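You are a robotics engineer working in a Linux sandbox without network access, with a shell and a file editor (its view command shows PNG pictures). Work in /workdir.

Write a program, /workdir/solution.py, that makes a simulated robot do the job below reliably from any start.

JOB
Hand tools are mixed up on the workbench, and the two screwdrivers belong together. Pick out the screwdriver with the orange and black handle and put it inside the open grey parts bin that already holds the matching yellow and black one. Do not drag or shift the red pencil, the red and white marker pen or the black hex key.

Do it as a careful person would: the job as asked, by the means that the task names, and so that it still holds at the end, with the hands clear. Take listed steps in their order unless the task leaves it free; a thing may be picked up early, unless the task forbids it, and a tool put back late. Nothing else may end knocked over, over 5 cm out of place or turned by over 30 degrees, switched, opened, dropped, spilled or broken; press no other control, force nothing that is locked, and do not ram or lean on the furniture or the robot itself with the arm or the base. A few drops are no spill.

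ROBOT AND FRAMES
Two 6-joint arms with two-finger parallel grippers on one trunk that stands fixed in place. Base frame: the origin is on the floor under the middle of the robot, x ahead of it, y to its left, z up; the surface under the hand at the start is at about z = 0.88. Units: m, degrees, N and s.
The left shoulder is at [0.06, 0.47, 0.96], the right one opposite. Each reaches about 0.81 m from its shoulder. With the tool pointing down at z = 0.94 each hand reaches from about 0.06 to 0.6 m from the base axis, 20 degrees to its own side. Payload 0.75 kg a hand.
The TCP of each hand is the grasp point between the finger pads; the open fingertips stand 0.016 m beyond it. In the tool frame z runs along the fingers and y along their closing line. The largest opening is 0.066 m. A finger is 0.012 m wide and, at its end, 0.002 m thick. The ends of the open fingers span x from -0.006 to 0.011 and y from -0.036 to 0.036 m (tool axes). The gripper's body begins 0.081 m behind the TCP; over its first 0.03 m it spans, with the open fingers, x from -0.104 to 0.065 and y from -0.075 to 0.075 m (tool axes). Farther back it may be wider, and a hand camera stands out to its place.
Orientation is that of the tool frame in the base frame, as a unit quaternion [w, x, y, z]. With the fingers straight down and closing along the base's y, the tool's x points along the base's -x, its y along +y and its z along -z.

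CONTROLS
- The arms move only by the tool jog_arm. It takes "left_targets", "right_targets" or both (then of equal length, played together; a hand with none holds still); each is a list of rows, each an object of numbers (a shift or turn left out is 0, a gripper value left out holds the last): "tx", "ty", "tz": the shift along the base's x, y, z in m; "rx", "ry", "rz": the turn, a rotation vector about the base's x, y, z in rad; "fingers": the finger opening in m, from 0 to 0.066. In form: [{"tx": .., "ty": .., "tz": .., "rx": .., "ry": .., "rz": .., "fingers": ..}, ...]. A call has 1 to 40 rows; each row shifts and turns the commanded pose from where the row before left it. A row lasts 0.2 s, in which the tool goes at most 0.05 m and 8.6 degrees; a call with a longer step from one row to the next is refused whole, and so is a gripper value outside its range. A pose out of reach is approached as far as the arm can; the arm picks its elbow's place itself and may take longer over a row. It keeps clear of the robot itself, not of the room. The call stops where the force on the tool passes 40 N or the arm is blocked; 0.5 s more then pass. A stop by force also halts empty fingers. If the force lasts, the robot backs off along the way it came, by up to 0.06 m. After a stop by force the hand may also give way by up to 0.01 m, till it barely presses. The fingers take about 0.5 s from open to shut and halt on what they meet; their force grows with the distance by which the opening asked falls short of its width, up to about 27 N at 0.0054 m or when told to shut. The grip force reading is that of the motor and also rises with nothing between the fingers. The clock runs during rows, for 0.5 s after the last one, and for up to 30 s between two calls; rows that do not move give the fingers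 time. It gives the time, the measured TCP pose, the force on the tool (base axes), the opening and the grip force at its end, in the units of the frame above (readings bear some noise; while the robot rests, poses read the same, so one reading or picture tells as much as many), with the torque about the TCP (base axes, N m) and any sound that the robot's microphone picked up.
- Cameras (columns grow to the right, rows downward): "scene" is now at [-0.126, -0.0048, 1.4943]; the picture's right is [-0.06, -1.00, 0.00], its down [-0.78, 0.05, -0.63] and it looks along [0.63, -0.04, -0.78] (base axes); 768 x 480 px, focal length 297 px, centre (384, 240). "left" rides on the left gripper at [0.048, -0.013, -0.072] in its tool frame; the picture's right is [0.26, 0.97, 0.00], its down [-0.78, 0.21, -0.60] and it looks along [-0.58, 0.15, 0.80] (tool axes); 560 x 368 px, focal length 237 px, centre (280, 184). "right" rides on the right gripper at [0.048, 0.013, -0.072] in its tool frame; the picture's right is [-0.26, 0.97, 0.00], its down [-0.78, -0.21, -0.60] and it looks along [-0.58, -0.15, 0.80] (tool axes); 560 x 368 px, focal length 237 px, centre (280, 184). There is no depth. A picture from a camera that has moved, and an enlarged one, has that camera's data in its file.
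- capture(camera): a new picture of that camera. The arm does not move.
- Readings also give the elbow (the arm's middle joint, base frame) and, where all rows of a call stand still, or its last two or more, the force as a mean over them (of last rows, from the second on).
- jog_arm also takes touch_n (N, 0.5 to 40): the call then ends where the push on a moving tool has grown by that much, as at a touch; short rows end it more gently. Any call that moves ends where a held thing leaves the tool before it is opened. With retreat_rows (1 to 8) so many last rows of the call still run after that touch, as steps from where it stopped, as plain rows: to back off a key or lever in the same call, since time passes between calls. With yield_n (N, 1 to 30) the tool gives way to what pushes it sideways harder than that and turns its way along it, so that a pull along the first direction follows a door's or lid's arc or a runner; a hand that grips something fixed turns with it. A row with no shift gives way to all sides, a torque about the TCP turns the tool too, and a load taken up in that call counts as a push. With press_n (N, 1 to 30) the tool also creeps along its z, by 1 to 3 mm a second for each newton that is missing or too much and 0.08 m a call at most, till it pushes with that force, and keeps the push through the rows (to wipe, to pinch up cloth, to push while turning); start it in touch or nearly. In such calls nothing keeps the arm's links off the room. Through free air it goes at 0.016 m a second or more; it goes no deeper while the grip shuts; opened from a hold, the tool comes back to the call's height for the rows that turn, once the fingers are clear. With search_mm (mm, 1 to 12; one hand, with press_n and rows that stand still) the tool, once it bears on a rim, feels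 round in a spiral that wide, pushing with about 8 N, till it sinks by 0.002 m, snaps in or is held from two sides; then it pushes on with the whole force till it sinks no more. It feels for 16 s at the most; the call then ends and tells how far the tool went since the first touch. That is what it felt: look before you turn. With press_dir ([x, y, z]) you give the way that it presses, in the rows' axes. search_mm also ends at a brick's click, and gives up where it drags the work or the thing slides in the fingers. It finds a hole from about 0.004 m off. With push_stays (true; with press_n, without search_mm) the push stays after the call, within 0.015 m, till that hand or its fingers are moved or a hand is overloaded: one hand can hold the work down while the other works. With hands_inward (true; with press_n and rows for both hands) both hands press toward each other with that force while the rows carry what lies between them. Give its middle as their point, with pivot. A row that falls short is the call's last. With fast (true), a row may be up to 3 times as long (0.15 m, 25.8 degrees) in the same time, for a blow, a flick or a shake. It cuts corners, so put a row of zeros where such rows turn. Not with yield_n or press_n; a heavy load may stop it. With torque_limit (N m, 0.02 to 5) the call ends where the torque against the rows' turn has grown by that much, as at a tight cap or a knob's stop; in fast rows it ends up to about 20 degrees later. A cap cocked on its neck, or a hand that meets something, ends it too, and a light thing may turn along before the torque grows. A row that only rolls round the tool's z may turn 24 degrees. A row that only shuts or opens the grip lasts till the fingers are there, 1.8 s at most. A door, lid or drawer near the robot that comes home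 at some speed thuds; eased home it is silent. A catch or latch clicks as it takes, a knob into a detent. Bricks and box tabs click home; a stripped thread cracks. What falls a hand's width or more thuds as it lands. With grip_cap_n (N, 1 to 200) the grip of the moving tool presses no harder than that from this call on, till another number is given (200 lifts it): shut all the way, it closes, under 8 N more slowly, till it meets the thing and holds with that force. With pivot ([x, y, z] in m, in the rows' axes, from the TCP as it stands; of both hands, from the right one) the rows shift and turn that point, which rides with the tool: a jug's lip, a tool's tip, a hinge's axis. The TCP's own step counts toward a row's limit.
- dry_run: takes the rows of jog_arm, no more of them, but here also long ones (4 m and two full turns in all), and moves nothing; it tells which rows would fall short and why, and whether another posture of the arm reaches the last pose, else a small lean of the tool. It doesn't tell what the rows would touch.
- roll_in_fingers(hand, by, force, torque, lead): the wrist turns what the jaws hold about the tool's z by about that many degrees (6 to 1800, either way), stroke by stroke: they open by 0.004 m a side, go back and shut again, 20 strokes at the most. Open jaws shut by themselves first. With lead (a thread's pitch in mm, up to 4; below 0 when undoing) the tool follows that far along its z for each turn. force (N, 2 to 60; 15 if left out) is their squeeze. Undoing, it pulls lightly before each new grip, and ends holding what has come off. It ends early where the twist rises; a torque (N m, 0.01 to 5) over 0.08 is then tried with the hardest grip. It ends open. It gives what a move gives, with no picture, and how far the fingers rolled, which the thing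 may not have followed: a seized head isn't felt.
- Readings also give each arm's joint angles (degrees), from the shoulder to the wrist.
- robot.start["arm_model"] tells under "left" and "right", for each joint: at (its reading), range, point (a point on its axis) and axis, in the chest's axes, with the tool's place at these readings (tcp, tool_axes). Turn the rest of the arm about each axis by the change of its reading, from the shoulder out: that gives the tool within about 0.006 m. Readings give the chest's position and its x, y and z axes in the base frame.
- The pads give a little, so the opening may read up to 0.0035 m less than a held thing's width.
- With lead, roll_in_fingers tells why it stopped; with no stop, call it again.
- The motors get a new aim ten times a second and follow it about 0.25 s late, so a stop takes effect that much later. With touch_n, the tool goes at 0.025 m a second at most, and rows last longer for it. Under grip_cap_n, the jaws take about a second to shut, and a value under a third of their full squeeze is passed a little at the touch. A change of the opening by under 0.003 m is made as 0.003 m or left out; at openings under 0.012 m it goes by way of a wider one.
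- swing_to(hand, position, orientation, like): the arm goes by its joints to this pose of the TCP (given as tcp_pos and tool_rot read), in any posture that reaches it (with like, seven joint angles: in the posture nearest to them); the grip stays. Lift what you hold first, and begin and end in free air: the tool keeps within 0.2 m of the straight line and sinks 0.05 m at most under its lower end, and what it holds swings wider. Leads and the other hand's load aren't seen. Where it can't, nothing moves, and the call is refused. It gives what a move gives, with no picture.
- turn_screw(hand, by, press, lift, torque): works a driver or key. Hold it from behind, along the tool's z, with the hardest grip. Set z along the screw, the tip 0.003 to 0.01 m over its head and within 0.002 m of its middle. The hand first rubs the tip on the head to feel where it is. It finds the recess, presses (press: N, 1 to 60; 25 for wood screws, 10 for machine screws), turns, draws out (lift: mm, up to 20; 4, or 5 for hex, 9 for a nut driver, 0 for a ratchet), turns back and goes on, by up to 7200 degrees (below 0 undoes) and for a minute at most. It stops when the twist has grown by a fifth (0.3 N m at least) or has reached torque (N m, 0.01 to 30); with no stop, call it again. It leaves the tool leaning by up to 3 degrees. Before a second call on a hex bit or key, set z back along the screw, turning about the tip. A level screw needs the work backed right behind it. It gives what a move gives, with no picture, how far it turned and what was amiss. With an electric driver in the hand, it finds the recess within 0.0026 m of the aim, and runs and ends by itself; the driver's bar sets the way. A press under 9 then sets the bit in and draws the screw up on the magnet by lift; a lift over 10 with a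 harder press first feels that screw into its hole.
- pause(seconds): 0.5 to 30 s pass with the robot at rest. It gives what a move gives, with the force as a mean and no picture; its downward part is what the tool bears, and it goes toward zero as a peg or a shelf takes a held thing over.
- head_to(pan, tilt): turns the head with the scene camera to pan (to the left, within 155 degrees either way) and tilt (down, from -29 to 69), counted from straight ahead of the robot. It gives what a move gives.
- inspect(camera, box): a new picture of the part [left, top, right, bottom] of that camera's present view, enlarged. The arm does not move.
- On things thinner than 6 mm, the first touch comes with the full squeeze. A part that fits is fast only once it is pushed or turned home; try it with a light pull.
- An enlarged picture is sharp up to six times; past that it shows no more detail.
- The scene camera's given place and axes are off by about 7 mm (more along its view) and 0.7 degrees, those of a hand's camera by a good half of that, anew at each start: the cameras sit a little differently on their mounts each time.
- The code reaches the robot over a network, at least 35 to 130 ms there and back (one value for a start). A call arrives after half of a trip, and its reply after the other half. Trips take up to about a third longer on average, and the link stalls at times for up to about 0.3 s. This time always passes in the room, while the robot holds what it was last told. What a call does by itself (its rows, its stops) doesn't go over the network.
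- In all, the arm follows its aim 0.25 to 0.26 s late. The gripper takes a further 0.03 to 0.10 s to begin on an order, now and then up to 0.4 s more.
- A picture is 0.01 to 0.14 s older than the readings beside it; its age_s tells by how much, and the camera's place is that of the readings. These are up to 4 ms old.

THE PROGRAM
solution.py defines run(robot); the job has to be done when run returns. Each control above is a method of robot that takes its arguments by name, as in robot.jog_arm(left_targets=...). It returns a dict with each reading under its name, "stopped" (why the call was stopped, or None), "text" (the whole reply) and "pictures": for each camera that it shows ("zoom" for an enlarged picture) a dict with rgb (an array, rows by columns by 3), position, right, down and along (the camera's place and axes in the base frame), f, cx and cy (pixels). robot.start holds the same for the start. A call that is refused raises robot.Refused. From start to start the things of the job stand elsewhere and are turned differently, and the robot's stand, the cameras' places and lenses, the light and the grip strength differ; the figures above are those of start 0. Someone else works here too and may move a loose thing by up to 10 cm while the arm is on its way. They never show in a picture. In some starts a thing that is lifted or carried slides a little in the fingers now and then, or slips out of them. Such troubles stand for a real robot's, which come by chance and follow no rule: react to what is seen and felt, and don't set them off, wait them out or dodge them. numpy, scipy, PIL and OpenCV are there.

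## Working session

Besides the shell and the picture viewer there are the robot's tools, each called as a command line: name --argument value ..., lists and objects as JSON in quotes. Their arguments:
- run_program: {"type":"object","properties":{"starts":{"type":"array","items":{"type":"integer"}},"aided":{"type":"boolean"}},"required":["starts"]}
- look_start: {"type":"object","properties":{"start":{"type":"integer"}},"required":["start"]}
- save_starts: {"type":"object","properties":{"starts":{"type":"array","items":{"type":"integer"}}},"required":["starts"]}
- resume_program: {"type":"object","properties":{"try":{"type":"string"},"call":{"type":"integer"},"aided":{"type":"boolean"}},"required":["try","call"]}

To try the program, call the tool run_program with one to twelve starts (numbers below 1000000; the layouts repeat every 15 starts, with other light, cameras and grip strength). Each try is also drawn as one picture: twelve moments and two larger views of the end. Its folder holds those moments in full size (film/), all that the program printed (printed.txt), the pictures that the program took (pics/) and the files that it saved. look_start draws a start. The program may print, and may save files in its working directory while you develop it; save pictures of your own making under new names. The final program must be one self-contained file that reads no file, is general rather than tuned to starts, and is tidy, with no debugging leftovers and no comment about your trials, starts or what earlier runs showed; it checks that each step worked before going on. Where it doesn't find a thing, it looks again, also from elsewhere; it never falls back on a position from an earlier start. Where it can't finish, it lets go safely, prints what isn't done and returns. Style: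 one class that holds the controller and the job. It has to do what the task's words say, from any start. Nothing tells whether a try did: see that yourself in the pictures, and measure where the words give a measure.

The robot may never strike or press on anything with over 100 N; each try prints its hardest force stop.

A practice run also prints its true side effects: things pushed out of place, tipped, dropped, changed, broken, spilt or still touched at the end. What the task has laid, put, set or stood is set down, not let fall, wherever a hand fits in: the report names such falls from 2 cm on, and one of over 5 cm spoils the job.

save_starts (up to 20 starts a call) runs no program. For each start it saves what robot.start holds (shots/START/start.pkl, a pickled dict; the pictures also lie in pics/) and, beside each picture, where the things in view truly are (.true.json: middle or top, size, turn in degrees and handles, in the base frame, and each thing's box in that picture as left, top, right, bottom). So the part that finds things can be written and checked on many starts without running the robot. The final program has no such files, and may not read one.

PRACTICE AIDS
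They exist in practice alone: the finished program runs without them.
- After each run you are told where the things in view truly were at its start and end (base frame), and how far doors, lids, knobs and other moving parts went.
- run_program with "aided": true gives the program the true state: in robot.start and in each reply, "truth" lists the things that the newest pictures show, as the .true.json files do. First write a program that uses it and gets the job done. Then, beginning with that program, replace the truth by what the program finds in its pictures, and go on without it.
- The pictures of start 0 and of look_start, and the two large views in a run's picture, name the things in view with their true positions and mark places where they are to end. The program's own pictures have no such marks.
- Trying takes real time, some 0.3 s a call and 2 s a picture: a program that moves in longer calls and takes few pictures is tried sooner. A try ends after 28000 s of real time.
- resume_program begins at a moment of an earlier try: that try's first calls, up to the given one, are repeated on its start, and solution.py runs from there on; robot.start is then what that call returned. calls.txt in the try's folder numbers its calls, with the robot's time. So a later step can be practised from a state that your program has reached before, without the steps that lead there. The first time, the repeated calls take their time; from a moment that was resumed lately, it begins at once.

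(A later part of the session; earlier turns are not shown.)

```bash
cd /workdir; wc -l src/main.py src/debug.py; sed -n 1,420p src/main.py
```

```text
  865 src/main.py
   60 src/debug.py
  925 total
"""Put the orange and black screwdriver into the grey parts bin that holds the yellow one.

The screwdriver lies on the left, and only the right hand can stand upright in the bin and so
lay it down there. The left hand therefore picks it up and passes it to the right one. Every
approach is steered by fitting outline models of the fingers, the screwdriver and the bin to the
pictures, since the hands are not quite where their readings put them.

Poses are 4 x 4 matrices, lengths are in metres and angles in degrees unless said otherwise.
"""
from itertools import product

import cv2
import numpy as np
from numpy.linalg import inv, norm
from scipy.spatial.transform import Rotation

HANDS = ('left', 'right')
SHOULDER = {'left': np.array((0.06, 0.47, 0.96)), 'right': np.array((0.06, -0.47, 0.96))}
PARK = {'left': (0.28, 0.50, 1.15), 'right': (0.30, -0.47, 1.16)}
BENCH = 0.88
WIDE_OPEN = 0.066
EMPTY = 0.015               # fingers closer than this hold nothing
REACH = 0.56                # shoulder to wrist, with the elbow still well bent
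ATTEMPTS = 7

# The outline of one finger as its camera sees it, in the tool frame, from the finger's inner face.
FINGER = np.array([(0.0208, 0.0331, -0.05), (0.0085, 0, 0.016), (-0.0016, -0.0002, 0.016), (-0.0241, 0.0058, -0.05)])

# The screwdriver's frame: x runs along it toward the tip, from the middle of the handle.
BUTT, CAP_END, NECK_START, SHAFT_START, TIP = -0.06, -0.0422, 0.0172, 0.043, 0.144
PROFILE = np.array([
    (-0.06, 0.0), (-0.0597, 0.005), (-0.0578, 0.0125), (-0.054, 0.0152), (-0.048, 0.0163), (-0.01, 0.0157),
    (0.005, 0.0147), (0.015, 0.0125), (0.023, 0.0125), (0.03, 0.0131), (0.038, 0.0127), (0.0412, 0.0112),
    (0.0425, 0.007)])
AXIS_HEIGHT = 0.0153
WAIST_GRIP, REAR_GRIP, REAR_PITCH = 0.02, -0.021, 12
CAP, GRIP, NECK, CAP_RING, NECK_RING, SHAFT, POINT = range(7)

# The bin's frame: on the bench under its middle, y from the low front wall to the back wall.
BIN_HALF = np.array((0.075, 0.118))
BIN_RIM, BIN_LIP, BIN_FLOOR = 0.125, 0.0655, 0.004


# ---------------------------------------------------------------- poses

def frame(position=(0, 0, 0), rotation=None):
    pose = np.eye(4)
    pose[:3, 3] = position
    if rotation is not None:
        pose[:3, :3] = rotation.as_matrix()
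    return pose


def turn(axis, degrees):
    return frame(rotation=Rotation.from_euler(axis, degrees, degrees=True))


def nudged(pose, step):
    """The pose after a shift and a rotation vector (radians) in its own axes."""
    return pose @ frame(step[:3], Rotation.from_rotvec(step[3:]))


def drawn_back(tool, distance):
    return tool @ frame((0, 0, -distance))


def carry(pose, points):
    return np.asarray(points, float) @ pose[:3, :3].T + pose[:3, 3]


def unit(vectors):
    return vectors / np.maximum(norm(vectors, axis=-1, keepdims=True), 1e-12)


def line(a, b, count):
    share = (np.arange(count)[:, None] + 0.5) / count
    return np.asarray(a) * (1 - share) + np.asarray(b) * share


def wrap(radians):
    return (radians + np.pi) % (2 * np.pi) - np.pi


def turn_between(a, b):
    """The rotation vector, in radians about the base's axes, that turns a into b."""
    return Rotation.from_matrix(b[:3, :3] @ a[:3, :3].T).as_rotvec()


def apart(a, b):
    return norm(a[:3, 3] - b[:3, 3])


def levelled(pose, height):
    """The pose with the same place and heading, standing level at the given height."""
    return frame((*pose[:2, 3], height)) @ turn('z', np.degrees(np.arctan2(pose[1, 0], pose[0, 0])))


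def spread_of(millimetres, degrees):
    return np.r_[np.broadcast_to(millimetres, 3) / 1000, np.radians(np.broadcast_to(degrees, 3))]


def grasp_at(along, pitch, sink):
    """The tool in the screwdriver's frame: camera toward the butt, fingers leaning toward the tip by
    pitch, and the grasp point beyond the screwdriver's axis by sink."""
    return frame((along, 0, 0)) @ turn('y', 180 - pitch) @ frame((0, 0, sink))


# ---------------------------------------------------------------- reach and clearance

def wrist_of(hand, tool):
    return carry(tool, (0, 0, -0.2)) - SHOULDER[hand]


def posture(hand, tool):
    """Place, lean, the arm's bearing and the wrist's twist against it (radians)."""
    lean = unit(np.cross((0, 0, -1), tool[:3, 2])) * np.arccos(np.clip(-tool[2, 2], -1, 1))
    ahead = Rotation.from_rotvec(-lean).apply(-tool[:3, 0])
    wrist = wrist_of(hand, tool)
    bearing = np.arctan2(wrist[1], wrist[0])
    return np.r_[tool[:3, 3], lean, bearing, wrap(np.arctan2(ahead[1], ahead[0]) - bearing)]


def comfortable(hand, tool, reach=REACH):
    """Whether the arm takes this pose well inside its joints' ranges."""
    wrist = wrist_of(hand, tool)
    if not 0.22 < norm(wrist) < reach:
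        return False
    upward = unit(np.cross(wrist, np.cross((0, 0, 1), wrist)))
    forearm = unit(wrist / 2 - upward * np.sqrt(0.303 ** 2 - norm(wrist / 2) ** 2))
    bend = np.degrees(np.arccos(forearm @ tool[:3, 2]))
    return 24 < bend < 118 and abs(posture(hand, tool)[7]) < np.radians(160)


def within_reach(hand, tool):
    """The pose, with the wrist leaning toward the shoulder as far as the arm's length asks."""
    axis = unit(np.cross(wrist_of(hand, tool), (0, 0, 1))) @ tool[:3, :3]
    for _ in range(40):
        if norm(wrist_of(hand, tool)) < REACH:
            break
        tool = nudged(tool, np.r_[0, 0, 0, axis * np.radians(1)])
    return tool


def route(hand, poses, pace=0.03):
    """Short steps through the poses that never wind the wrist past its stop."""
    steps = []
    for start, goal in zip(poses, poses[1:]):
        a, b = posture(hand, start), posture(hand, goal)
        turning = norm(np.r_[(b - a)[3:6], (b - a)[6:].sum()])
        for p in np.linspace(a, b, int(max(apart(start, goal) / pace, turning / 0.12)) + 2)[1:]:
            steps.append(frame(p[:3], Rotation.from_rotvec(p[3:6]) * Rotation.from_euler('yz', (np.pi, p[6] + p[7]))))
    return steps


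def block(*ranges):
    return np.array(list(product(*(np.linspace(a, b, int(np.ceil((b - a) / 0.014)) + 1) for a, b in ranges))))


RAIL = np.vstack([block((-0.02, 0.02), (-0.075, 0.075), (-0.1, -0.08)),
                  block((-0.035, 0.035), (-0.075, 0.075), (-0.104, -0.1))])
HAND_BODY = np.vstack([RAIL,
                       block((0.045, 0.067), (-0.025, 0.025), (-0.096, -0.072)),
                       block((-0.115, -0.06), (-0.023, 0.023), (-0.14, -0.1)),
                       block((-0.04, 0.04), (-0.04, 0.04), (-0.23, -0.11))])
DRIVER_BODY = np.vstack([block((BUTT, SHAFT_START), (-0.016, 0.016), (-0.016, 0.016)),
                         block((SHAFT_START, TIP), (0, 0), (0, 0))])


def hand_points(opening):
    tip = block((-0.002, 0.0085), (0, 0.002), (0.016, 0.016))
    root = np.array(list(product((-0.028, 0.028), (0.004, 0.028), (-0.05,))))
    finger = np.vstack([np.linspace(tip, root, 6).reshape(-1, 3), root - (0, 0, 0.015)]) + (0, opening / 2, 0)
    return np.vstack([HAND_BODY, finger, finger * (1, -1, 1)])


def clearance(bin_pose, poses, points):
    """The least distance from the bin of these points, carried through the poses."""
    local = np.vstack([carry(inv(bin_pose) @ pose, points) for pose in poses])
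    beyond = np.column_stack([np.abs(local[:, :2]) - BIN_HALF, local[:, 2] - BIN_RIM])
    return (norm(np.maximum(beyond, 0), axis=1) + np.minimum(beyond.max(1), 0)).min()


# ---------------------------------------------------------------- outline models
# A model gives, for an eye in its own frame, points on its visible edges, the direction out of
# the thing there, the expected step in (redness, brightness) from outside to inside, and a label.

def handle_mesh():
    counts = (2, 4, 3, 3, 18, 7, 5, 4, 3, 4, 2, 2)
    rings = np.concatenate([line(a, b, count) for a, b, count in zip(PROFILE, PROFILE[1:], counts)])
    along, angle = np.meshgrid(rings[:, 0], np.radians(np.arange(0, 361, 9)), indexing='ij')
    squareness = np.interp(along, (CAP_END, 0.03), (0.035, 0.023))
    radius = rings[:, 1:] * (1 + squareness * (1 - np.cos(4 * angle)))
    points = np.dstack([along, radius * np.cos(angle), radius * np.sin(angle)])
    return points, unit(np.cross(np.gradient(points, axis=1), np.gradient(points, axis=0)))


def bin_faces():
    def ring(x, y, z):
        half = np.array([(x - 0.007, -y, z), (x, 0.0048 - y, z), (x, y - 0.004, z), (x - 0.004, y, z)])
        return np.vstack([half, half[::-1] * (-1, 1, 1)])

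    foot, top = ring(0.0708, 0.1149, 0.0015), ring(0.0741, 0.1178, BIN_RIM)
    lip = foot + (top - foot) * BIN_LIP / BIN_RIM
    walls = [np.array([foot[k], foot[k + 1], top[k + 1], top[k]]) for k in range(7)]
    return walls + [np.array([foot[7], foot[0], lip[0], lip[7]]), foot]


HANDLE, HANDLE_NORMALS = handle_mesh()
BIN_FACES = bin_faces()


def crossings(level, *fields):
    """The fields' values where the level changes its sign from one row to the next."""
    i, j = np.nonzero((level[:-1] < 0) != (level[1:] < 0))
    share = (level[i, j] / (level[i, j] - level[i + 1, j]))[:, None]
    return [field[i, j] * (1 - share) + field[i + 1, j] * share for field in fields]


def straight_edge(eye, a, b, count, inner):
    points = line(a, b, count)
    normals = unit(np.cross(b - a, points - eye))
    return points, normals * np.sign(np.sum(normals * (points - inner), 1))[:, None]


def driver_edges(eye):
    facing = np.sum(HANDLE_NORMALS * unit(eye - HANDLE), -1)
    points, normals = np.concatenate([crossings(facing, HANDLE, HANDLE_NORMALS),
                                      crossings(facing.T, HANDLE.swapaxes(0, 1), HANDLE_NORMALS.swapaxes(0, 1))], 1)
    keep = np.abs(points[:, :1] - (CAP_END, NECK_START)).min(1) > 0.0015
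    parts = [(points[keep], normals[keep], np.searchsorted((CAP_END, NECK_START), points[keep, 0]))]
    for label, along, way in (CAP_RING, CAP_END, 1), (NECK_RING, NECK_START, -1):
        points, normals = crossings(HANDLE[..., 0] - along, HANDLE, HANDLE_NORMALS)
        keep = np.sum(normals * unit(eye - points), -1) > 0.25
        across = unit(np.cross(np.cross(normals, (1, 0, 0)), points - eye))
        parts.append((points[keep], (across * np.sign(across[:, :1]) * way)[keep], [label] * keep.sum()))
    axis = line((SHAFT_START + 0.005, 0, 0), (TIP - 0.008, 0, 0), 16)
    side = unit(np.cross((1, 0, 0), axis - eye))
    parts += [(axis + way * 0.0021 * side, way * side, [SHAFT] * len(axis)) for way in (1, -1)]
    ahead = unit(np.cross(side[-1], eye - (TIP, 0, 0)))
    parts.append(([(TIP, 0, 0)] * 4, [ahead * np.sign(ahead[0])] * 4, [POINT] * 4))
    points, normals, labels = (np.concatenate(column) for column in zip(*parts))
    rays = points[:, None] + unit(eye - points)[:, None] * np.arange(0.004, 0.1, 0.004)[:, None]
    girth = np.interp(rays[..., 0], *PROFILE.T, left=0, right=0)
    keep = np.all(norm(rays[..., 1:], axis=-1) > girth - 0.0008, 1)
    labels = labels[keep].astype(int)
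    steps = np.array([(6, 0), (-3, -1), (6, 0), (3, 0), (3, 0), (-5, 0), (-3, -1)])
    return points[keep], normals[keep], steps[labels], labels


def bin_edges(eye):
    parts = [straight_edge(eye, a, b, int(norm(b - a) / 0.004 + 0.3), face.mean(0))
             for face in BIN_FACES[:-1] for a, b in zip(face, np.roll(face, -1, 0))]
    points, normals = (np.concatenate(column) for column in zip(*parts))
    keep = np.ones(len(points), bool)
    for face, margin in product(BIN_FACES, (0.0003, 0.004)):
        rays = face - eye
        sides = np.cross(rays, np.roll(rays, -1, 0))
        keep &= np.any((points + margin * normals - eye) @ sides.T * np.sign(sides[0] @ rays[2]) <= 0, 1)
    return points[keep], normals[keep], np.tile((-6, 0), (keep.sum(), 1)), np.zeros(keep.sum(), int)


def finger_edges(eye, opening):
    parts = []
    for side in 1, -1:
        outer, tip_a, tip_b, inner = corners = (FINGER + (0, opening / 2, 0)) * (1, side, 1)
        for a, b, count in (tip_a, (tip_a + outer) / 2, 19), (tip_a, tip_b, 5), (tip_b, inner * 0.85 + tip_b * 0.15, 34):
            parts.append(straight_edge(eye, a, b, count, corners.mean(0)))
    points, normals = (np.concatenate(column) for column in zip(*parts))
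    return points, normals, np.tile((0, -1.5), (len(points), 1)), np.zeros(len(points), int)


# ---------------------------------------------------------------- pictures

def make_view(picture):
    """A picture as logarithmic colour ratios, which differences make blind to light and colour cast."""
    axes = np.column_stack([picture[key] for key in ('right', 'down', 'along')])
    light = np.log(picture['rgb'].astype(np.float32) + 12)
    return {'pose': frame(picture['position'], Rotation.from_matrix(axes)),
            'f': picture['f'],
            'centre': np.array((picture['cx'], picture['cy'])) - 0.5,
            'rgb': np.ascontiguousarray(picture['rgb'], np.uint8),
            'tone': np.dstack([light[..., 0] - light[..., 1], light.mean(2)]),
            'yellowness': light[..., 1] - light[..., 2],
            'clear': np.ones(light.shape[:2], np.float32)}


def pixels(view, local):
    return view['centre'] + view['f'] * local[..., :2] / np.maximum(local[..., 2:], 1e-3)


def project(view, points):
    return pixels(view, carry(inv(view['pose']), points))


def sample(image, at):
    at = np.clip(at, -9, 9999).astype(np.float32)
    return cv2.remap(image, at[..., 0], at[..., 1], cv2.INTER_LINEAR)


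def blank_out(view, points):
    """Mark the part of the picture that a convex thing covers as not clear."""
    outline = cv2.convexHull(np.round(project(view, points)).astype(np.int32))
    cv2.fillConvexPoly(view['clear'], outline, 0)
    cv2.polylines(view['clear'], [outline], True, 0, 4)


def search(view, model, pose, spread):
    """A rough fit: ever narrower clouds of poses are scored by the colour steps across their outline."""
    placed = inv(view['pose']) @ pose
    points, normals, steps, _ = model(inv(placed)[:3, 3])
    width = np.clip(0.007 * view['f'] / norm(placed[:3, 3]), 3, 14)
    random = np.random.default_rng(0)
    mean, cover = np.zeros(6), np.diag(spread ** 2)
    for width in width, width / 2:
        tone = cv2.GaussianBlur(view['tone'], (0, 0), width / 2)
        for _ in range(3):
            cloud = random.multivariate_normal(mean, cover, 800)
            axes = (placed[:3, :3] @ Rotation.from_rotvec(cloud[:, 3:]).as_matrix()).transpose(0, 2, 1)
            at = pixels(view, points @ axes + carry(placed, cloud[:, :3])[:, None])
            out = width * unit((normals @ axes)[..., :2])
            match = np.sum((sample(tone, at - out) - sample(tone, at + out)) * steps, -1)
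            clear = sample(view['clear'], at - out) * sample(view['clear'], at + out) > 0.99
            score = np.where(clear, np.clip(match, -0.3, 1), 0.25).sum(1) - 2 * np.sum((cloud / spread) ** 2, 1)
            best = cloud[np.argsort(-score)[:40]]
            mean, cover = best.mean(0), 1.5 * np.cov(best.T) + 1e-3 * np.diag(spread ** 2)
    return mean


def snap(view, model, pose, reach):
    """For each edge point: how many pixels away the picture's edge lies, how surely, and how the point
    moves with the pose."""
    placed = inv(view['pose']) @ pose
    points, normals, steps, labels = model(inv(placed)[:3, 3])
    at = pixels(view, carry(placed, points))
    out = unit((normals @ placed[:3, :3].T)[:, :2])
    offsets = np.arange(-reach - 3, reach + 4)
    track = at[:, None] + out[:, None] * offsets[:, None]
    tone = sum(sample(view['tone'], track + k * out[:, None, ::-1] * (1, -1)) for k in (-1, 0, 1)) / 3
    level = np.sum(tone * steps[:, None], -1)
    clear = sample(view['clear'], track) > 0.99
    rise = (level[:, :-4] + level[:, 1:-3] - level[:, 3:-1] - level[:, 4:]) / 2 * (clear[:, :-4] & clear[:, 4:])
    peak = (rise[:, 1:-1] >= rise[:, :-2]) & (rise[:, 1:-1] > rise[:, 2:])
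    merit = np.minimum(rise[:, 1:-1], 1) * peak * np.exp(-0.5 * (offsets[3:-3] / reach) ** 2)
    best = merit.argmax(1)
    before, top, after = (rise[np.arange(len(at)), best + k] for k in range(3))
    miss = offsets[best + 3] + np.clip(0.5 * (before - after) / np.minimum(before - 2 * top + after, -1e-6), -1, 1)
    seen = clear[:, reach + 1] & clear[:, reach + 5]
    strength = np.clip((top - 0.15) / 0.4, 0, 1) * (merit.max(1) > 0) * seen
    slopes = np.column_stack([np.sum((pixels(view, carry(nudged(placed, 1e-5 * axis), points)) - at) * out, 1) / 1e-5
                              for axis in np.eye(6)])
    return miss, strength, slopes, seen, labels


def align(view, model, pose, spread):
    """Fit a model that is expected at the pose, give or take the spread. Returns the fitted pose and the
    labels of the edge points in view and of those that lie on an edge."""
    step, prior = search(view, model, pose, spread), np.diag(spread ** -2)
    for reach in 8, 6, 4, 3, 3, 3:
        miss, strength, slopes, seen, labels = snap(view, model, nudged(pose, step), reach)
        change = np.zeros(6)
        for _ in range(4):
            weighted = slopes.T * strength / (1 + ((miss - slopes @ change) / (0.35 * reach)) ** 2) / 4
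            change = np.linalg.solve(weighted @ slopes + prior, weighted @ miss - prior @ step)
        step = step + change
    matched = (strength > 0.3) & (np.abs(miss - slopes @ change) < 2.5)
    return nudged(pose, step), labels[seen], labels[matched]


def fit_driver(view, pose, spread):
    """The orange screwdriver's pose and how well it fits; None if the picture doesn't bear it out."""
    pose, seen, matched = align(view, driver_edges, pose, spread)
    rings, orange = np.isin(matched, (CAP_RING, NECK_RING)).sum(), np.isin(matched, (CAP, NECK)).sum()
    quality = len(matched) / max(len(seen), 120)
    return (pose if quality > 0.5 and rings >= 7 and orange >= 12 else None), quality


def fit_bin(view, pose, spread, least=40):
    pose, seen, matched = align(view, bin_edges, pose, spread)
    return pose if len(matched) > max(0.6 * len(seen), least) else None


def from_above(view, height, cell):
    """A grid over the bench at this height: its points, their pixels and whether they are in view."""
    x, y = np.meshgrid(np.arange(0.15, 0.8, cell), np.arange(-0.55, 0.75, cell), indexing='ij')
    points = np.dstack([x, y, np.full_like(x, height)])
    at = project(view, points)
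    return points, at, sample(view['clear'], at) > 0.99


def peaks(score, radius, count):
    for _ in range(count):
        i, j = np.unravel_index(score.argmax(), score.shape)
        yield i, j
        score = score.copy()
        score[max(i - radius, 0):i + radius, max(j - radius, 0):j + radius] = -np.inf


def bin_guesses(view):
    """Places where a grey patch of the bin's size is surrounded by wood."""
    points, at, clear = from_above(view, BENCH + BIN_RIM / 2, 0.005)
    tone = sample(view['tone'], at)
    wood = np.percentile(tone[clear], 60, axis=0)
    grey = (clear & (tone[..., 0] < wood[0] - 0.12) & (tone[..., 1] > wood[1] - 0.6)).astype(np.float32)
    score = cv2.blur(grey, (49, 49)) - 0.7 * cv2.blur((tone[..., 0] < wood[0] - 0.12).astype(np.float32), (67, 67))
    return [frame((*points[i, j, :2], BENCH)) for i, j in peaks(score, 16, 3)]


def driver_guesses(view):
    """Places and headings where a black stretch lies between two orange ones, with wood beside it."""
    cell = 0.0025
    points, at, clear = from_above(view, BENCH + 1.3 * AXIS_HEIGHT, cell)
    rgb = cv2.GaussianBlur(sample(view['rgb'], at), (0, 0), 1)
    red, green, blue = rgb.astype(np.float32).transpose(2, 0, 1)
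    wood = np.maximum(cv2.medianBlur(rgb, 51).astype(np.float32), 30)
    chroma = (red - green) / np.maximum(wood[..., 0] - wood[..., 1], 0.2 * wood[..., 0])
    orange = np.clip((chroma - 1.1) / 0.7, 0, 1) * np.clip((green - blue) / np.maximum(red, 1) / 0.15, 0, 1) * clear
    black = np.clip((1 - chroma) / 0.6, 0, 1) * np.clip((1 - red / wood[..., 0]) / 0.4, 0, 1) * clear
    headings, scores = np.arange(0, 180, 10), []
    for heading in headings:
        def beside(image, along, across=0):
```

```bash
cd /workdir; sed -n 420,900p src/main.py; cat src/debug.py
```

```text
        def beside(image, along, across=0):
            x, y, _ = carry(turn('z', heading), (along, across, 0)) / cell
            return cv2.warpAffine(image, np.float32([[1, 0, -y], [0, 1, -x]]), image.shape[::-1])

        middle = sum(beside(black, along, across) for along, across in product((-0.02, 0, 0.02), (-0.007, 0.007))) / 6
        sides = (beside(black, 0, 0.032) + beside(black, 0, -0.032)) / 2
        ends = [sum(beside(orange, along, across) for across in (-0.006, 0.006)) / 2 for along in (-0.04, 0.04)]
        scores.append(ends[0] * ends[1] * middle * (1 - 0.8 * sides))
    best, score = np.argmax(scores, 0), np.max(scores, 0)
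    return [frame((*points[i, j, :2], BENCH + AXIS_HEIGHT)) @ turn('z', headings[best[i, j]])
            for i, j in peaks(score, 12, 3) if score[i, j] > 0.01]


def free_beside(view, driver, along):
    """How far from the screwdriver's axis the bench is bare wood on both sides of this spot."""
    x, y = np.meshgrid(along + np.arange(-0.02, 0.0145, 0.001), np.arange(-0.06, 0.0605, 0.001))
    at = project(view, carry(driver, np.dstack([x, y, np.full_like(x, 0.004 - AXIS_HEIGHT)])))
    beside = (np.abs(y) > 0.021) & (sample(view['clear'], at) > 0.99)
    if not beside.any():
        return 0.06
    yellowness = sample(cv2.GaussianBlur(view['yellowness'], (0, 0), 1), at)
    other = beside & (yellowness < np.percentile(yellowness[beside], 70) - 0.2)
    other = cv2.morphologyEx(other.astype(np.uint8), cv2.MORPH_OPEN, np.ones((3, 3))) > 0
    return np.abs(y[other]).min(initial=0.06)


# ---------------------------------------------------------------- the job

class ScrewdriverJob:
    """Moves, looks and the steps of the job. A step that fails raises RuntimeError."""

    def __init__(self, robot):
        self.robot = robot
        self.tool, self.opening = {}, {}
        self.note(robot.start)
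        self.command = dict(self.tool)
        given = {hand: make_view(robot.start['pictures'][hand])['pose'] for hand in HANDS}
        self.given_mount = {hand: inv(self.tool[hand]) @ given[hand] for hand in HANDS}
        self.mount = dict(self.given_mount)
        self.head_error = np.eye(4)
        self.bin = None
        self.held = {}          # hand: the screwdriver's pose in its tool frame
        self.way_back = {}      # hand: the poses by which it leaves its work
        self.put_back = None    # the hand and tool pose that took the screwdriver off the bench

    # ---- moving

    def note(self, reply):
        for hand in HANDS:
            w, x, y, z = reply[f'{hand}_tool_rot']
            self.tool[hand] = frame(reply[f'{hand}_tcp_pos'], Rotation.from_quat((x, y, z, w)))
            self.opening[hand] = reply[f'{hand}_finger_gap']
        return reply

    def move(self, hand, *goals, opening=None, pace=0.03):
        """Lead the commanded pose through the goals."""
        poses = [self.command[hand]] + route(hand, (self.command[hand],) + goals, pace)
        rows = [dict(zip(('tx', 'ty', 'tz', 'rx', 'ry', 'rz'), np.r_[(b - a)[:3, 3], turn_between(a, b)].tolist()))
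                for a, b in zip(poses, poses[1:])]
        if opening is not None:
            rows[0]['fingers'] = float(opening)
        for first in range(0, len(rows), 40):
            stopped = self.note(self.robot.jog_arm(**{f'{hand}_targets': rows[first:first + 40]}))['stopped']
            self.command[hand] = self.tool[hand] if stopped else poses[min(first + 40, len(rows))]
            if hand in self.held and self.opening[hand] < EMPTY:
                del self.held[hand]
                raise RuntimeError(f'the screwdriver slipped out of the {hand} hand')
            if stopped:
                raise RuntimeError(f'the {hand} arm was stopped: {stopped}')

    def set_fingers(self, hand, opening):
        self.move(hand, self.command[hand], opening=opening)

    def steer(self, hand, goal, tries=3, tolerance=0.002, sink=0.012):
        """Bring the measured pose to a near goal. The command leads it by what friction and sag take,
        but only so far, and downward by sink at most, lest it press on something."""
        for _ in range(tries):
            tool, command = self.tool[hand], self.command[hand]
            if apart(tool, goal) < tolerance and norm(turn_between(tool, goal)) < 0.03:
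                break
            lead = np.clip((command - tool)[:3, 3], (-0.018, -0.018, -sink), (0.018, 0.018, 0.03))
            twist = np.clip(turn_between(tool, command), -0.07, 0.07)
            self.move(hand, frame(goal[:3, 3] + lead, Rotation.from_rotvec(twist) * Rotation.from_matrix(goal[:3, :3])),
                      pace=0.015)

    def park(self, hand):
        home = frame(PARK[hand]) @ turn('y', 180)
        if apart(self.command[hand], home) > 0.03:
            way = self.way_back.pop(hand, [])
            last = way[-1] if way else self.command[hand]
            high = within_reach(hand, frame((0, 0, max(BENCH + 0.21 - last[2, 3], 0))) @ last)
            self.move(hand, *way, high, home)

    # ---- looking

    def look(self, camera):
        view = make_view(self.robot.capture(camera=camera)['pictures'][camera])
        if camera == 'scene':
            view['pose'] = self.head_error @ view['pose']
            return view
        self.tool[camera] = view['pose'] @ inv(self.given_mount[camera])
        view['pose'] = self.tool[camera] @ self.mount[camera]
        finger = np.vstack([FINGER, (0.024, 0.006, -0.05), (0.022, 0.06, -0.045), (-0.028, 0.06, -0.05),
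                            (-0.026, 0.006, -0.075)]) + (0, self.opening[camera] / 2, 0)
        for side in 1, -1:
            blank_out(view, carry(self.tool[camera], finger * (1, side, 1)))
        return view

    def zoom(self, scene, point, width):
        """An enlarged picture of the head's view, this many metres wide about the point."""
        size = np.array(scene['clear'].shape[::-1])
        half = size * min(width * scene['f'] / norm(point - scene['pose'][:3, 3]) / size[0], 1) / 2
        middle = np.clip(project(scene, point), half, size - half)
        box = np.r_[middle - half, middle + half].round().astype(int).tolist()
        view = make_view(self.robot.inspect(camera='scene', box=box)['pictures']['zoom'])
        view['pose'] = self.head_error @ view['pose']
        return view

    def calibrate(self, hand):
        """Find where the hand's camera truly sits from the outline of the open fingers."""
        view = make_view(self.robot.capture(camera=hand)['pictures'][hand])
        tool, seen, matched = align(view, lambda eye: finger_edges(eye, self.opening[hand]),
                                    view['pose'] @ inv(self.given_mount[hand]), spread_of(5, 0.25))
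        if len(matched) > 0.7 * len(seen):
            self.mount[hand] = inv(tool) @ view['pose']

    def find_bin(self, scene):
        """Locate the bin. As it stands level on the bench, it also shows the head camera's error."""
        for guess in bin_guesses(scene):
            rough = fit_bin(scene, guess, spread_of((20, 20, 5), (0.5, 0.5, 6)), least=150)
            if rough is not None:
                close = self.zoom(scene, carry(rough, (0, 0, BIN_RIM / 2)), 0.48)
                fine = fit_bin(close, rough, spread_of(8, 1), least=150)
                if fine is not None:
                    self.bin = levelled(fine, BENCH)
                    self.head_error = self.bin @ inv(fine) @ self.head_error
                    scene['pose'] = self.bin @ inv(fine) @ scene['pose']
                    return True
        return False

    def find_driver(self, view, enlarge):
        """The screwdriver lying on the bench in this view, or None."""
        spread = spread_of((8, 8, 3), (2, 2, 7)) if enlarge else spread_of(12, (3, 4, 7))
        for guess in driver_guesses(view):
            close = self.zoom(view, guess[:3, 3], 0.5) if enlarge else view
            fits = [fit_driver(close, guess @ turn('z', way) @ frame((0.009, 0, 0)), spread) for way in (0, 180)]
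            driver, quality = max(fits, key=lambda fit: fit[1])
            if driver is not None and quality > 0.6:
                return levelled(driver, BENCH + AXIS_HEIGHT)
        return None

    def survey(self):
        """Find the bin and the screwdriver with the head, in other directions if need be."""
        found_bin = False
        for pan, tilt in (5, 50), (30, 48), (-25, 48), (5, 62), (5, 35):
            self.note(self.robot.head_to(pan=pan, tilt=tilt))
            scene = self.look('scene')
            found_bin = self.find_bin(scene) or found_bin
            driver = self.find_driver(scene, enlarge=True) if found_bin else None
            if driver is not None:
                return driver
        if not found_bin:
            raise RuntimeError('the bin is not to be seen')
        return None

    def search_from_above(self):
        """Look for the screwdriver with the hands' cameras, where the bin hides the bench from the head."""
        for hand, place in ('left', (0.42, 0.2, 1.12)), ('right', (0.42, -0.22, 1.12)):
            self.move(hand, within_reach(hand, frame(place) @ turn('y', 180)))
            driver = self.find_driver(self.look(hand), enlarge=False)
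            self.park(hand)
            if driver is not None:
                return driver
        raise RuntimeError('the orange screwdriver is not to be seen')

    def track_driver(self, hand, driver, spread):
        view = self.look(hand)
        seen = fit_driver(view, driver, spread)[0]
        if seen is None:
            raise RuntimeError(f'the {hand} camera does not show the screwdriver where it was')
        return seen, view

    def check_hold(self, hand):
        """Measure how the screwdriver sits between the fingers. Returns the picture."""
        view = self.look(hand)
        seen = fit_driver(view, self.tool[hand] @ self.held[hand], spread_of((5, 1.5, 4), (1, 7, 2)))[0]
        if seen is not None:
            self.held[hand] = inv(self.tool[hand]) @ seen
        blank_out(view, carry(self.tool[hand] @ self.held[hand], HANDLE.reshape(-1, 3)))
        return view

    # ---- picking up

    def plan_grasp(self, driver):
        """The hand, roll about the screwdriver and grasp that are in easy reach and clear of the bin."""
        points, options = hand_points(0.052), []
        shapes = [('right', pitch, 0, 0.1 * abs(pitch - REAR_PITCH)) for pitch in (REAR_PITCH, 4, 20)]
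        shapes += [('left', pitch, flip, 3 + 0.1 * abs(pitch + 10) + 0.1 * max(pitch, 0) + 1.5 * flip)
                   for pitch, flip in product(range(-40, 31, 10), (0, 1))]
        for (hand, pitch, flip, cost), roll in product(shapes, (0, -8, 8, -16, 16, -24, 24)):
            along = REAR_GRIP if hand == 'right' else WAIST_GRIP + 0.0004 * max(pitch + 10, 0)
            grasp = grasp_at(along, pitch, -0.002 - 0.00035 * abs(roll) + 0.00004 * abs(pitch)) @ turn('z', 180 * flip)
            tool = driver @ turn('x', roll) @ grasp
            if comfortable(hand, tool) and comfortable(hand, drawn_back(tool, 0.05), REACH + 0.015):
                room = clearance(self.bin, [drawn_back(tool, back) for back in (0, 0.05, 0.1)], points)
                if room > 0.003:
                    options.append((cost + 0.012 * roll ** 2 + 500 * max(0.022 - room, 0), hand, roll, grasp))
        if not options:
            raise RuntimeError('the screwdriver lies where no hand can take it')
        return min(options, key=lambda option: option[0])[1:]

    def close_in(self, hand, driver, grasp, distances, sink):
        """Bring the hand along its fingers to the grasp, looking and correcting at each distance."""
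        for distance in distances:
            for _ in range(3):
                self.steer(hand, within_reach(hand, drawn_back(driver @ grasp, distance)), tries=2, sink=sink)
                seen = self.track_driver(hand, driver, spread_of(4, 2))[0]
                if apart(seen, driver) > 0.015:
                    raise RuntimeError('the screwdriver moved')
                driver = seen
                off = (inv(self.tool[hand]) @ driver @ grasp)[:3, 3] - (0, 0, distance)
                if np.all(np.abs(off) < np.array((0.004, 0.0025, 0.004)) + 0.1 * max(distance - 0.025, 0)):
                    break
            else:
                if np.any(np.abs(off[:2]) > 0.007 + 0.1 * distance) or abs(off[2]) > 0.008 + 0.2 * distance:
                    raise RuntimeError(f'the {hand} hand does not get to the screwdriver')
        return driver

    def grip(self, hand, grasp):
        self.set_fingers(hand, 0)
        if not 0.021 < self.opening[hand] < 0.039:
            raise RuntimeError(f'the {hand} hand did not get hold of the handle')
        self.held[hand] = inv(grasp)

    def pick_up(self, driver):
        """Take the screwdriver off the bench. Returns the hand that holds it."""
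        hand, roll, grasp = self.plan_grasp(driver)
        rolled = turn('x', roll) @ grasp
        hover = within_reach(hand, drawn_back(driver @ rolled, 0.1))
        self.move(hand, within_reach(hand, frame((0, 0, 0.09)) @ hover), hover, opening=WIDE_OPEN)
        self.way_back[hand] = [hover]
        seen, view = self.track_driver(hand, driver, spread_of(12, (2, 4, 4)))
        if apart(seen, driver) > 0.035:
            raise RuntimeError('the screwdriver moved')
        free = free_beside(view, seen, grasp[0, 3])
        least = 0.037 if hand == 'left' else 0.042
        self.set_fingers(hand, np.clip(2 * (free - 0.01), least, 0.054 - 0.0004 * abs(roll)))
        if free < least / 2 + 0.008:
            grasp, rolled = drawn_back(grasp, 0.007), drawn_back(rolled, 0.007)
        self.close_in(hand, seen, rolled, (0.05, 0.022, 0), sink=0.006)
        self.grip(hand, grasp)
        self.put_back = hand, self.tool[hand]
        self.move(hand, frame((0, 0, 0.065)) @ self.tool[hand], pace=0.015)
        self.way_back[hand] = []
        self.check_hold(hand)
        return hand

    # ---- passing it on

    def plan_handover(self):
        """Where the screwdriver is offered, as the left and as the right hand face it."""
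        grasp = grasp_at(REAR_GRIP, REAR_PITCH, -0.005)
        between = 90 + 0.7 * max(np.degrees(np.arcsin(self.held['left'][2, 0])), 0)
        points, options = hand_points(0.056), []
        for height, aside, heading, roll in product((0.1, 0.12, 0.15), np.arange(0.15, 0.25, 0.015), (-20, -10, 0, 10),
                                                    (42, 50, 58)):
            offer = frame(self.bin[:3, 3] + (-0.1, aside, height)) @ turn('z', heading) @ turn('x', roll)
            if comfortable('right', offer @ grasp, REACH - 0.01):
                room = min(clearance(self.bin, [offer], DRIVER_BODY),
                           clearance(self.bin, [drawn_back(offer @ grasp, back) for back in (0, 0.06)], points))
                options.append((0.3 * height - min(room, 0.035) - 0.1 * room, offer))
        if not options:
            raise RuntimeError('there is no place that both hands reach')
        offer = min(options, key=lambda option: option[0])[1]
        return offer @ turn('x', -between), offer, grasp

    def present(self, offer):
        """Carry the screwdriver to the offer, as low over the bench as the bin allows."""
        start, goal = self.command['left'], offer @ inv(self.held['left'])
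        points = np.vstack([hand_points(0.03), carry(self.held['left'], DRIVER_BODY)])
        enough = min(clearance(self.bin, [start], points) - 0.002, 0.03)
        for rise, aside in product((0, 0.1), (0, 0.05, 0.1)):
            over = frame((0, max(aside, 0.04), start[2, 3] + rise - goal[2, 3])) @ goal
            way = [frame((0, 0, rise)) @ start, frame((0, aside, rise)) @ start, over, goal]
            if clearance(self.bin, route('left', [start] + way[:-1]), points) > enough:
                break
        self.move('left', *way)
        self.steer('left', goal, tries=2, tolerance=0.004)
        self.check_hold('left')

    def hand_over(self):
        left_offer, offer, grasp = self.plan_handover()
        self.present(left_offer)
        driver = self.tool['left'] @ self.held['left'] @ inv(left_offer) @ offer
        far = drawn_back(driver @ grasp, 0.12)
        gate = frame((-0.03, -0.16, 0.08)) @ far
        self.move('right', gate, far, opening=0.056)
        self.way_back['right'] = [frame((0, 0, 0.02)) @ far, gate]
        driver = self.track_driver('right', driver, spread_of(14, (2, 5, 5)))[0]
        self.close_in('right', driver, grasp, (0.06, 0.028, 0), sink=0.012)
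        self.grip('right', grasp)
        self.way_back['right'], self.put_back = [], None
        del self.held['left']
        self.set_fingers('left', 0.058)
        self.way_back['left'] = [frame((0, 0, 0.015)) @ drawn_back(self.tool['left'], 0.05),
                                 frame((0, 0, 0.02)) @ drawn_back(self.tool['left'], 0.11)]
        self.park('left')
        self.check_hold('right')

    # ---- laying it in the bin

    def pose_in_bin(self, bin_pose, forward, height, pitch):
        """The right tool's pose that holds the screwdriver lengthwise over the bin's middle line, moved
        toward the front by forward, with the grasp point at this height and the fingers pitched so."""
        tool = frame((-0.004, 0, height)) @ turn('z', 90) @ turn('y', 180 - pitch)
        ends = carry(tool @ self.held['right'], [(BUTT, 0, 0), (TIP, 0, 0)])
        return bin_pose @ frame((0, 0.002 - forward - ends[:, 1].mean(), 0)) @ tool

    def lay_in_bin(self):
        hand = 'right'

        def level_pitch():
            return np.degrees(np.arcsin(self.held[hand][2, 0]))

        def observe(bin_pose, spread):
            return fit_bin(self.check_hold(hand), bin_pose, spread)

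        def hover(bin_pose):
            return within_reach(hand, self.pose_in_bin(bin_pose, 0.04, BIN_RIM + 0.055, level_pitch()))

        lifted = frame((0, 0, BENCH + BIN_RIM + 0.075 - self.command[hand][2, 3])) @ self.command[hand]
        self.move(hand, within_reach(hand, lifted), frame((0, 0, 0.015)) @ hover(self.bin))
        bin_pose = self.bin
        for spread in spread_of(12, 3), spread_of(4, 1.5):
            self.steer(hand, hover(bin_pose), tries=1, tolerance=0.004)
            bin_pose = observe(bin_pose, spread)
            if bin_pose is None:
                raise RuntimeError('the right camera does not show the bin where it was')
        self.way_back[hand] = [hover(bin_pose)]

        pitch = next((pitch for pitch in range(max(int(level_pitch()) - 12, 0), 30) if comfortable(
            hand, self.pose_in_bin(bin_pose, 0, BIN_RIM - 0.075, pitch), REACH + 0.004)), 30)
        lowest = BIN_RIM + 0.002 - carry(turn('y', 180 - pitch), RAIL)[:, 2].min()
        entry = within_reach(hand, self.pose_in_bin(bin_pose, 0.025, BIN_RIM - 0.015, (pitch + level_pitch()) / 2))
        self.way_back[hand].insert(0, entry)
        self.steer(hand, entry, tries=2)
        seen = observe(bin_pose, spread_of(3, 1))
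        bin_pose = bin_pose if seen is None else seen
        self.steer(hand, within_reach(hand, self.pose_in_bin(bin_pose, 0.002, BIN_LIP + 0.032, pitch + 2)))
        self.way_back[hand].insert(0, frame((0, 0, 0.01)) @ self.tool[hand])
        self.steer(hand, self.pose_in_bin(bin_pose, 0, lowest + 0.012, pitch), tries=2)
        self.steer(hand, self.pose_in_bin(bin_pose, 0, lowest, pitch), tries=2, sink=0.003)

        before = self.held[hand]
        self.check_hold(hand)
        ends = carry(inv(bin_pose) @ self.tool[hand] @ self.held[hand], [(BUTT, 0, 0), (TIP, 0, 0)])
        if norm(turn_between(before, self.held[hand])) > np.radians(9) or ends[:, 2].max() > BIN_LIP:
            raise RuntimeError('the screwdriver caught on the bin')
        self.let_go(hand)
        self.move(hand, *self.way_back.pop(hand))

    def let_go(self, hand):
        """Open by degrees, so that the handle slides down the fingers."""
        del self.held[hand]
        width = self.opening[hand]
        for more in 0.004, 0.008, 0.014:
            self.set_fingers(hand, min(width + more, WIDE_OPEN))

    def lies_in_bin(self):
        """Look down into the bin with the right hand's camera."""
        for forward in 0.13, 0.08:
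            tool = self.bin @ frame((0, -forward, BIN_RIM + 0.06)) @ turn('z', 90) @ turn('y', 172)
            self.move('right', within_reach('right', frame((0, 0, 0.015)) @ tool), opening=WIDE_OPEN)
            view = self.look('right')
            bin_pose = fit_bin(view, self.bin, spread_of(12, 3))
            if bin_pose is None:
                continue
            for x, heading in product((0, -0.035, 0.025), (90, -90)):
                guess = bin_pose @ frame((x, 0, BIN_FLOOR + AXIS_HEIGHT)) @ turn('z', heading) @ frame((-0.042, 0, 0))
                driver = fit_driver(view, guess, spread_of((8, 12, 5), (5, 6, 8)))[0]
                if driver is not None:
                    ends = carry(inv(bin_pose) @ driver, [(BUTT, 0, 0), (TIP, 0, 0)])
                    return bool(np.all(np.abs(ends[:, :2]) < BIN_HALF + 0.01) and ends[:, 2].max() < BIN_RIM - 0.02)
        return False

    # ---- the whole job

    def clear_hands(self):
        """After a setback: put down what the left hand holds and take the arms out of the head's view."""
        for hand in 'right', 'left':
            try:
                if hand in self.held and self.put_back:
                    self.set_down()
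                if hand not in self.held and self.opening[hand] < 0.036:
                    self.set_fingers(hand, 0.044)
                if hand in self.held:
                    self.move(hand, *self.way_back.pop(hand, [self.command[hand]]))
                else:
                    self.park(hand)
            except RuntimeError as trouble:
                print(f'While clearing the {hand} hand: {trouble}.')

    def set_down(self):
        """Lay the screwdriver back where it was taken from."""
        hand, tool = self.put_back
        lifted = frame((0, 0, 0.06)) @ tool
        if apart(self.command[hand], lifted) > 0.08:
            self.move(hand, within_reach(hand, frame((0, 0, 0.1)) @ lifted))
        self.move(hand, lifted)
        self.steer(hand, tool, sink=0.004)
        self.way_back[hand] = [drawn_back(tool, 0.08)]
        self.let_go(hand)

    def attempt(self):
        if 'right' not in self.held:
            driver = self.survey()
            if driver is None and self.lies_in_bin():
                return
            self.park('right')
            if self.pick_up(self.search_from_above() if driver is None else driver) == 'left':
                self.hand_over()
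        else:
            self.find_bin(self.look('scene'))
        self.lay_in_bin()
        if not self.lies_in_bin():
            raise RuntimeError('the screwdriver is not seen lying in the bin')

    def run(self):
        for hand in HANDS:
            self.calibrate(hand)
        for _ in range(ATTEMPTS):
            self.clear_hands()
            try:
                self.attempt()
            except (RuntimeError, self.robot.Refused) as trouble:
                print(f'Setback: {trouble}.')
            else:
                self.clear_hands()
                print('Done: the orange screwdriver lies in the bin.')
                return
        self.clear_hands()
        print('Not done: the orange screwdriver is not known to lie in the bin.')


def run(robot):
    ScrewdriverJob(robot).run()


# ================= practice instrumentation =================
import builtins, pickle, time, traceback, os
np.set_printoptions(suppress=True, linewidth=200)
_OUT = None; _JOB = None; _FITS = []
def log(*a): builtins.print(*a, file=_OUT, flush=True)
def _print(*a): builtins.print(*a); log('>>', *a)
_make_view = make_view
def make_view(p):
    v = _make_view(p); v['rgb'] = p['rgb']; return v
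_align = align
def align(view, model, pose, spread):
    t = time.process_time(); r = _align(view, model, pose, spread); d = inv(pose) @ r[0]
    name = model.__name__[:6]
    if _OUT:
        log('   fit#%d' % len(_FITS), name, (d[:3, 3] * 1e3).round(1), np.degrees(Rotation.from_matrix(d[:3, :3]).as_rotvec()).round(1), '%d/%d' % (len(r[2]), len(r[1])),
            ' '.join('%d/%d' % ((r[2] == k).sum(), (r[1] == k).sum()) for k in range(7)) if name == 'driver' else '', '%.2fs' % (time.process_time() - t))
        _FITS.append(dict(name=name, rgb=view['rgb'], cam=view['pose'], f=view['f'], centre=view['centre'], clear=np.packbits(view['clear'] > 0.5), prior=pose, spread=spread, pose=r[0], truth=_JOB and _JOB.truth, tool=_JOB and dict(_JOB.tool)))
    return r
_free = free_beside
def free_beside(*a):
    r = _free(*a); log('   free', round(r, 3)); return r
class Debug(ScrewdriverJob):
    truth = None
    def note(self, reply):
        self.truth = reply.get('truth', self.truth); self.reply = reply
        return super().note(reply)
    def real(self):
        if not self.truth: return ''
        T = {a['name'][:5]: a for a in self.truth}
        if 'cross' not in T: return ''
        c = np.array(T['cross']['centre']); u = unit(c - T['cross']['handles'][0]); b = np.array(T['tunin']['centre']) if 'tunin' in T else np.zeros(3)
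        return 'SD %s hd %.0f el %.0f | rel bin %s' % (c, np.degrees(np.arctan2(u[1], u[0])), np.degrees(np.arcsin(u[2])), (c - b)[:2].round(3))
    def move(self, hand, *goals, **k):
        try: super().move(hand, *goals, **k)
        finally:
            r = self.reply
            log('  ', hand[0], r['t'], goals[-1][:3, 3].round(3), 'err', ((self.tool[hand] - goals[-1])[:3, 3] * 1e3).round(0), 'F', np.round(r[hand + '_force']), 'gap', r[hand + '_finger_gap'], 'elb %.0f j6 %.0f' % (r[hand + '_joint angles'][3], r[hand + '_joint angles'][5]), self.real() if self.held else '', r['stopped'] or '')
def _wrap(name):
    f = getattr(ScrewdriverJob, name)
    def g(self, *a, **k):
        log(name, *[x for x in a if isinstance(x, str)], self.real())
        r = f(self, *a, **k)
        if name == 'survey': log(' ->', None if r is None else (carry(r, (0.042, 0, 0)).round(3), round(np.degrees(np.arctan2(r[1, 0], r[0, 0])))), self.bin[:3, 3].round(3))
        if name == 'plan_grasp': log(' ->', r[0], 'roll', r[1], 'pitch %.0f' % np.degrees(np.arcsin(r[2][0, 2])), r[2][:3, 3].round(3), 'flip', r[2][0, 0] > 0)
        if name == 'plan_handover': log(' ->', (r[1][:3, 3] - self.bin[:3, 3]).round(3), Rotation.from_matrix(r[1][:3, :3]).as_euler('ZYX', degrees=True).round())
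        if name == 'check_hold':
            h = self.held[a[0]]; s = -h[0, 3] / h[0, 0]; log(' -> along %.1f' % (s * 1e3), (carry(h, (s, 0, 0))[1:] * 1e3).round(1), 'pitch %.1f yaw %.1f' % (np.degrees(np.arcsin(h[2, 0])), np.degrees(np.arcsin(h[1, 0]))))
        if name == 'lies_in_bin': log(' ->', r)
        return r
    setattr(Debug, name, g)
for _n in 'survey plan_grasp plan_handover check_hold lies_in_bin close_in grip present lay_in_bin let_go clear_hands set_down search_from_above'.split(): _wrap(_n)
def run(robot):
    global _OUT, _JOB, print
    _OUT = open('out.txt', 'w'); print = _print; _FITS.clear()
    _JOB = Debug(robot)
    try: _JOB.run()
    except Exception: print(traceback.format_exc())
    finally: pickle.dump(_FITS, open('fits.pkl', 'wb'))
```

```bash
cd /workdir; sed -i 's/spread = spread_of((8, 8, 3), (2, 2, 7)) if enlarge/spread = spread_of((11, 11, 3), (2, 2, 9)) if enlarge/; s/for i, j in peaks(score, 12, 3) if/for i, j in peaks(score, 12, 4) if/' src/main.py; cp solution.py dev/old_proto_solution.py; cat src/main.py src/debug.py > solution.py; python -c "import solution"
```

```text
(no output)
```

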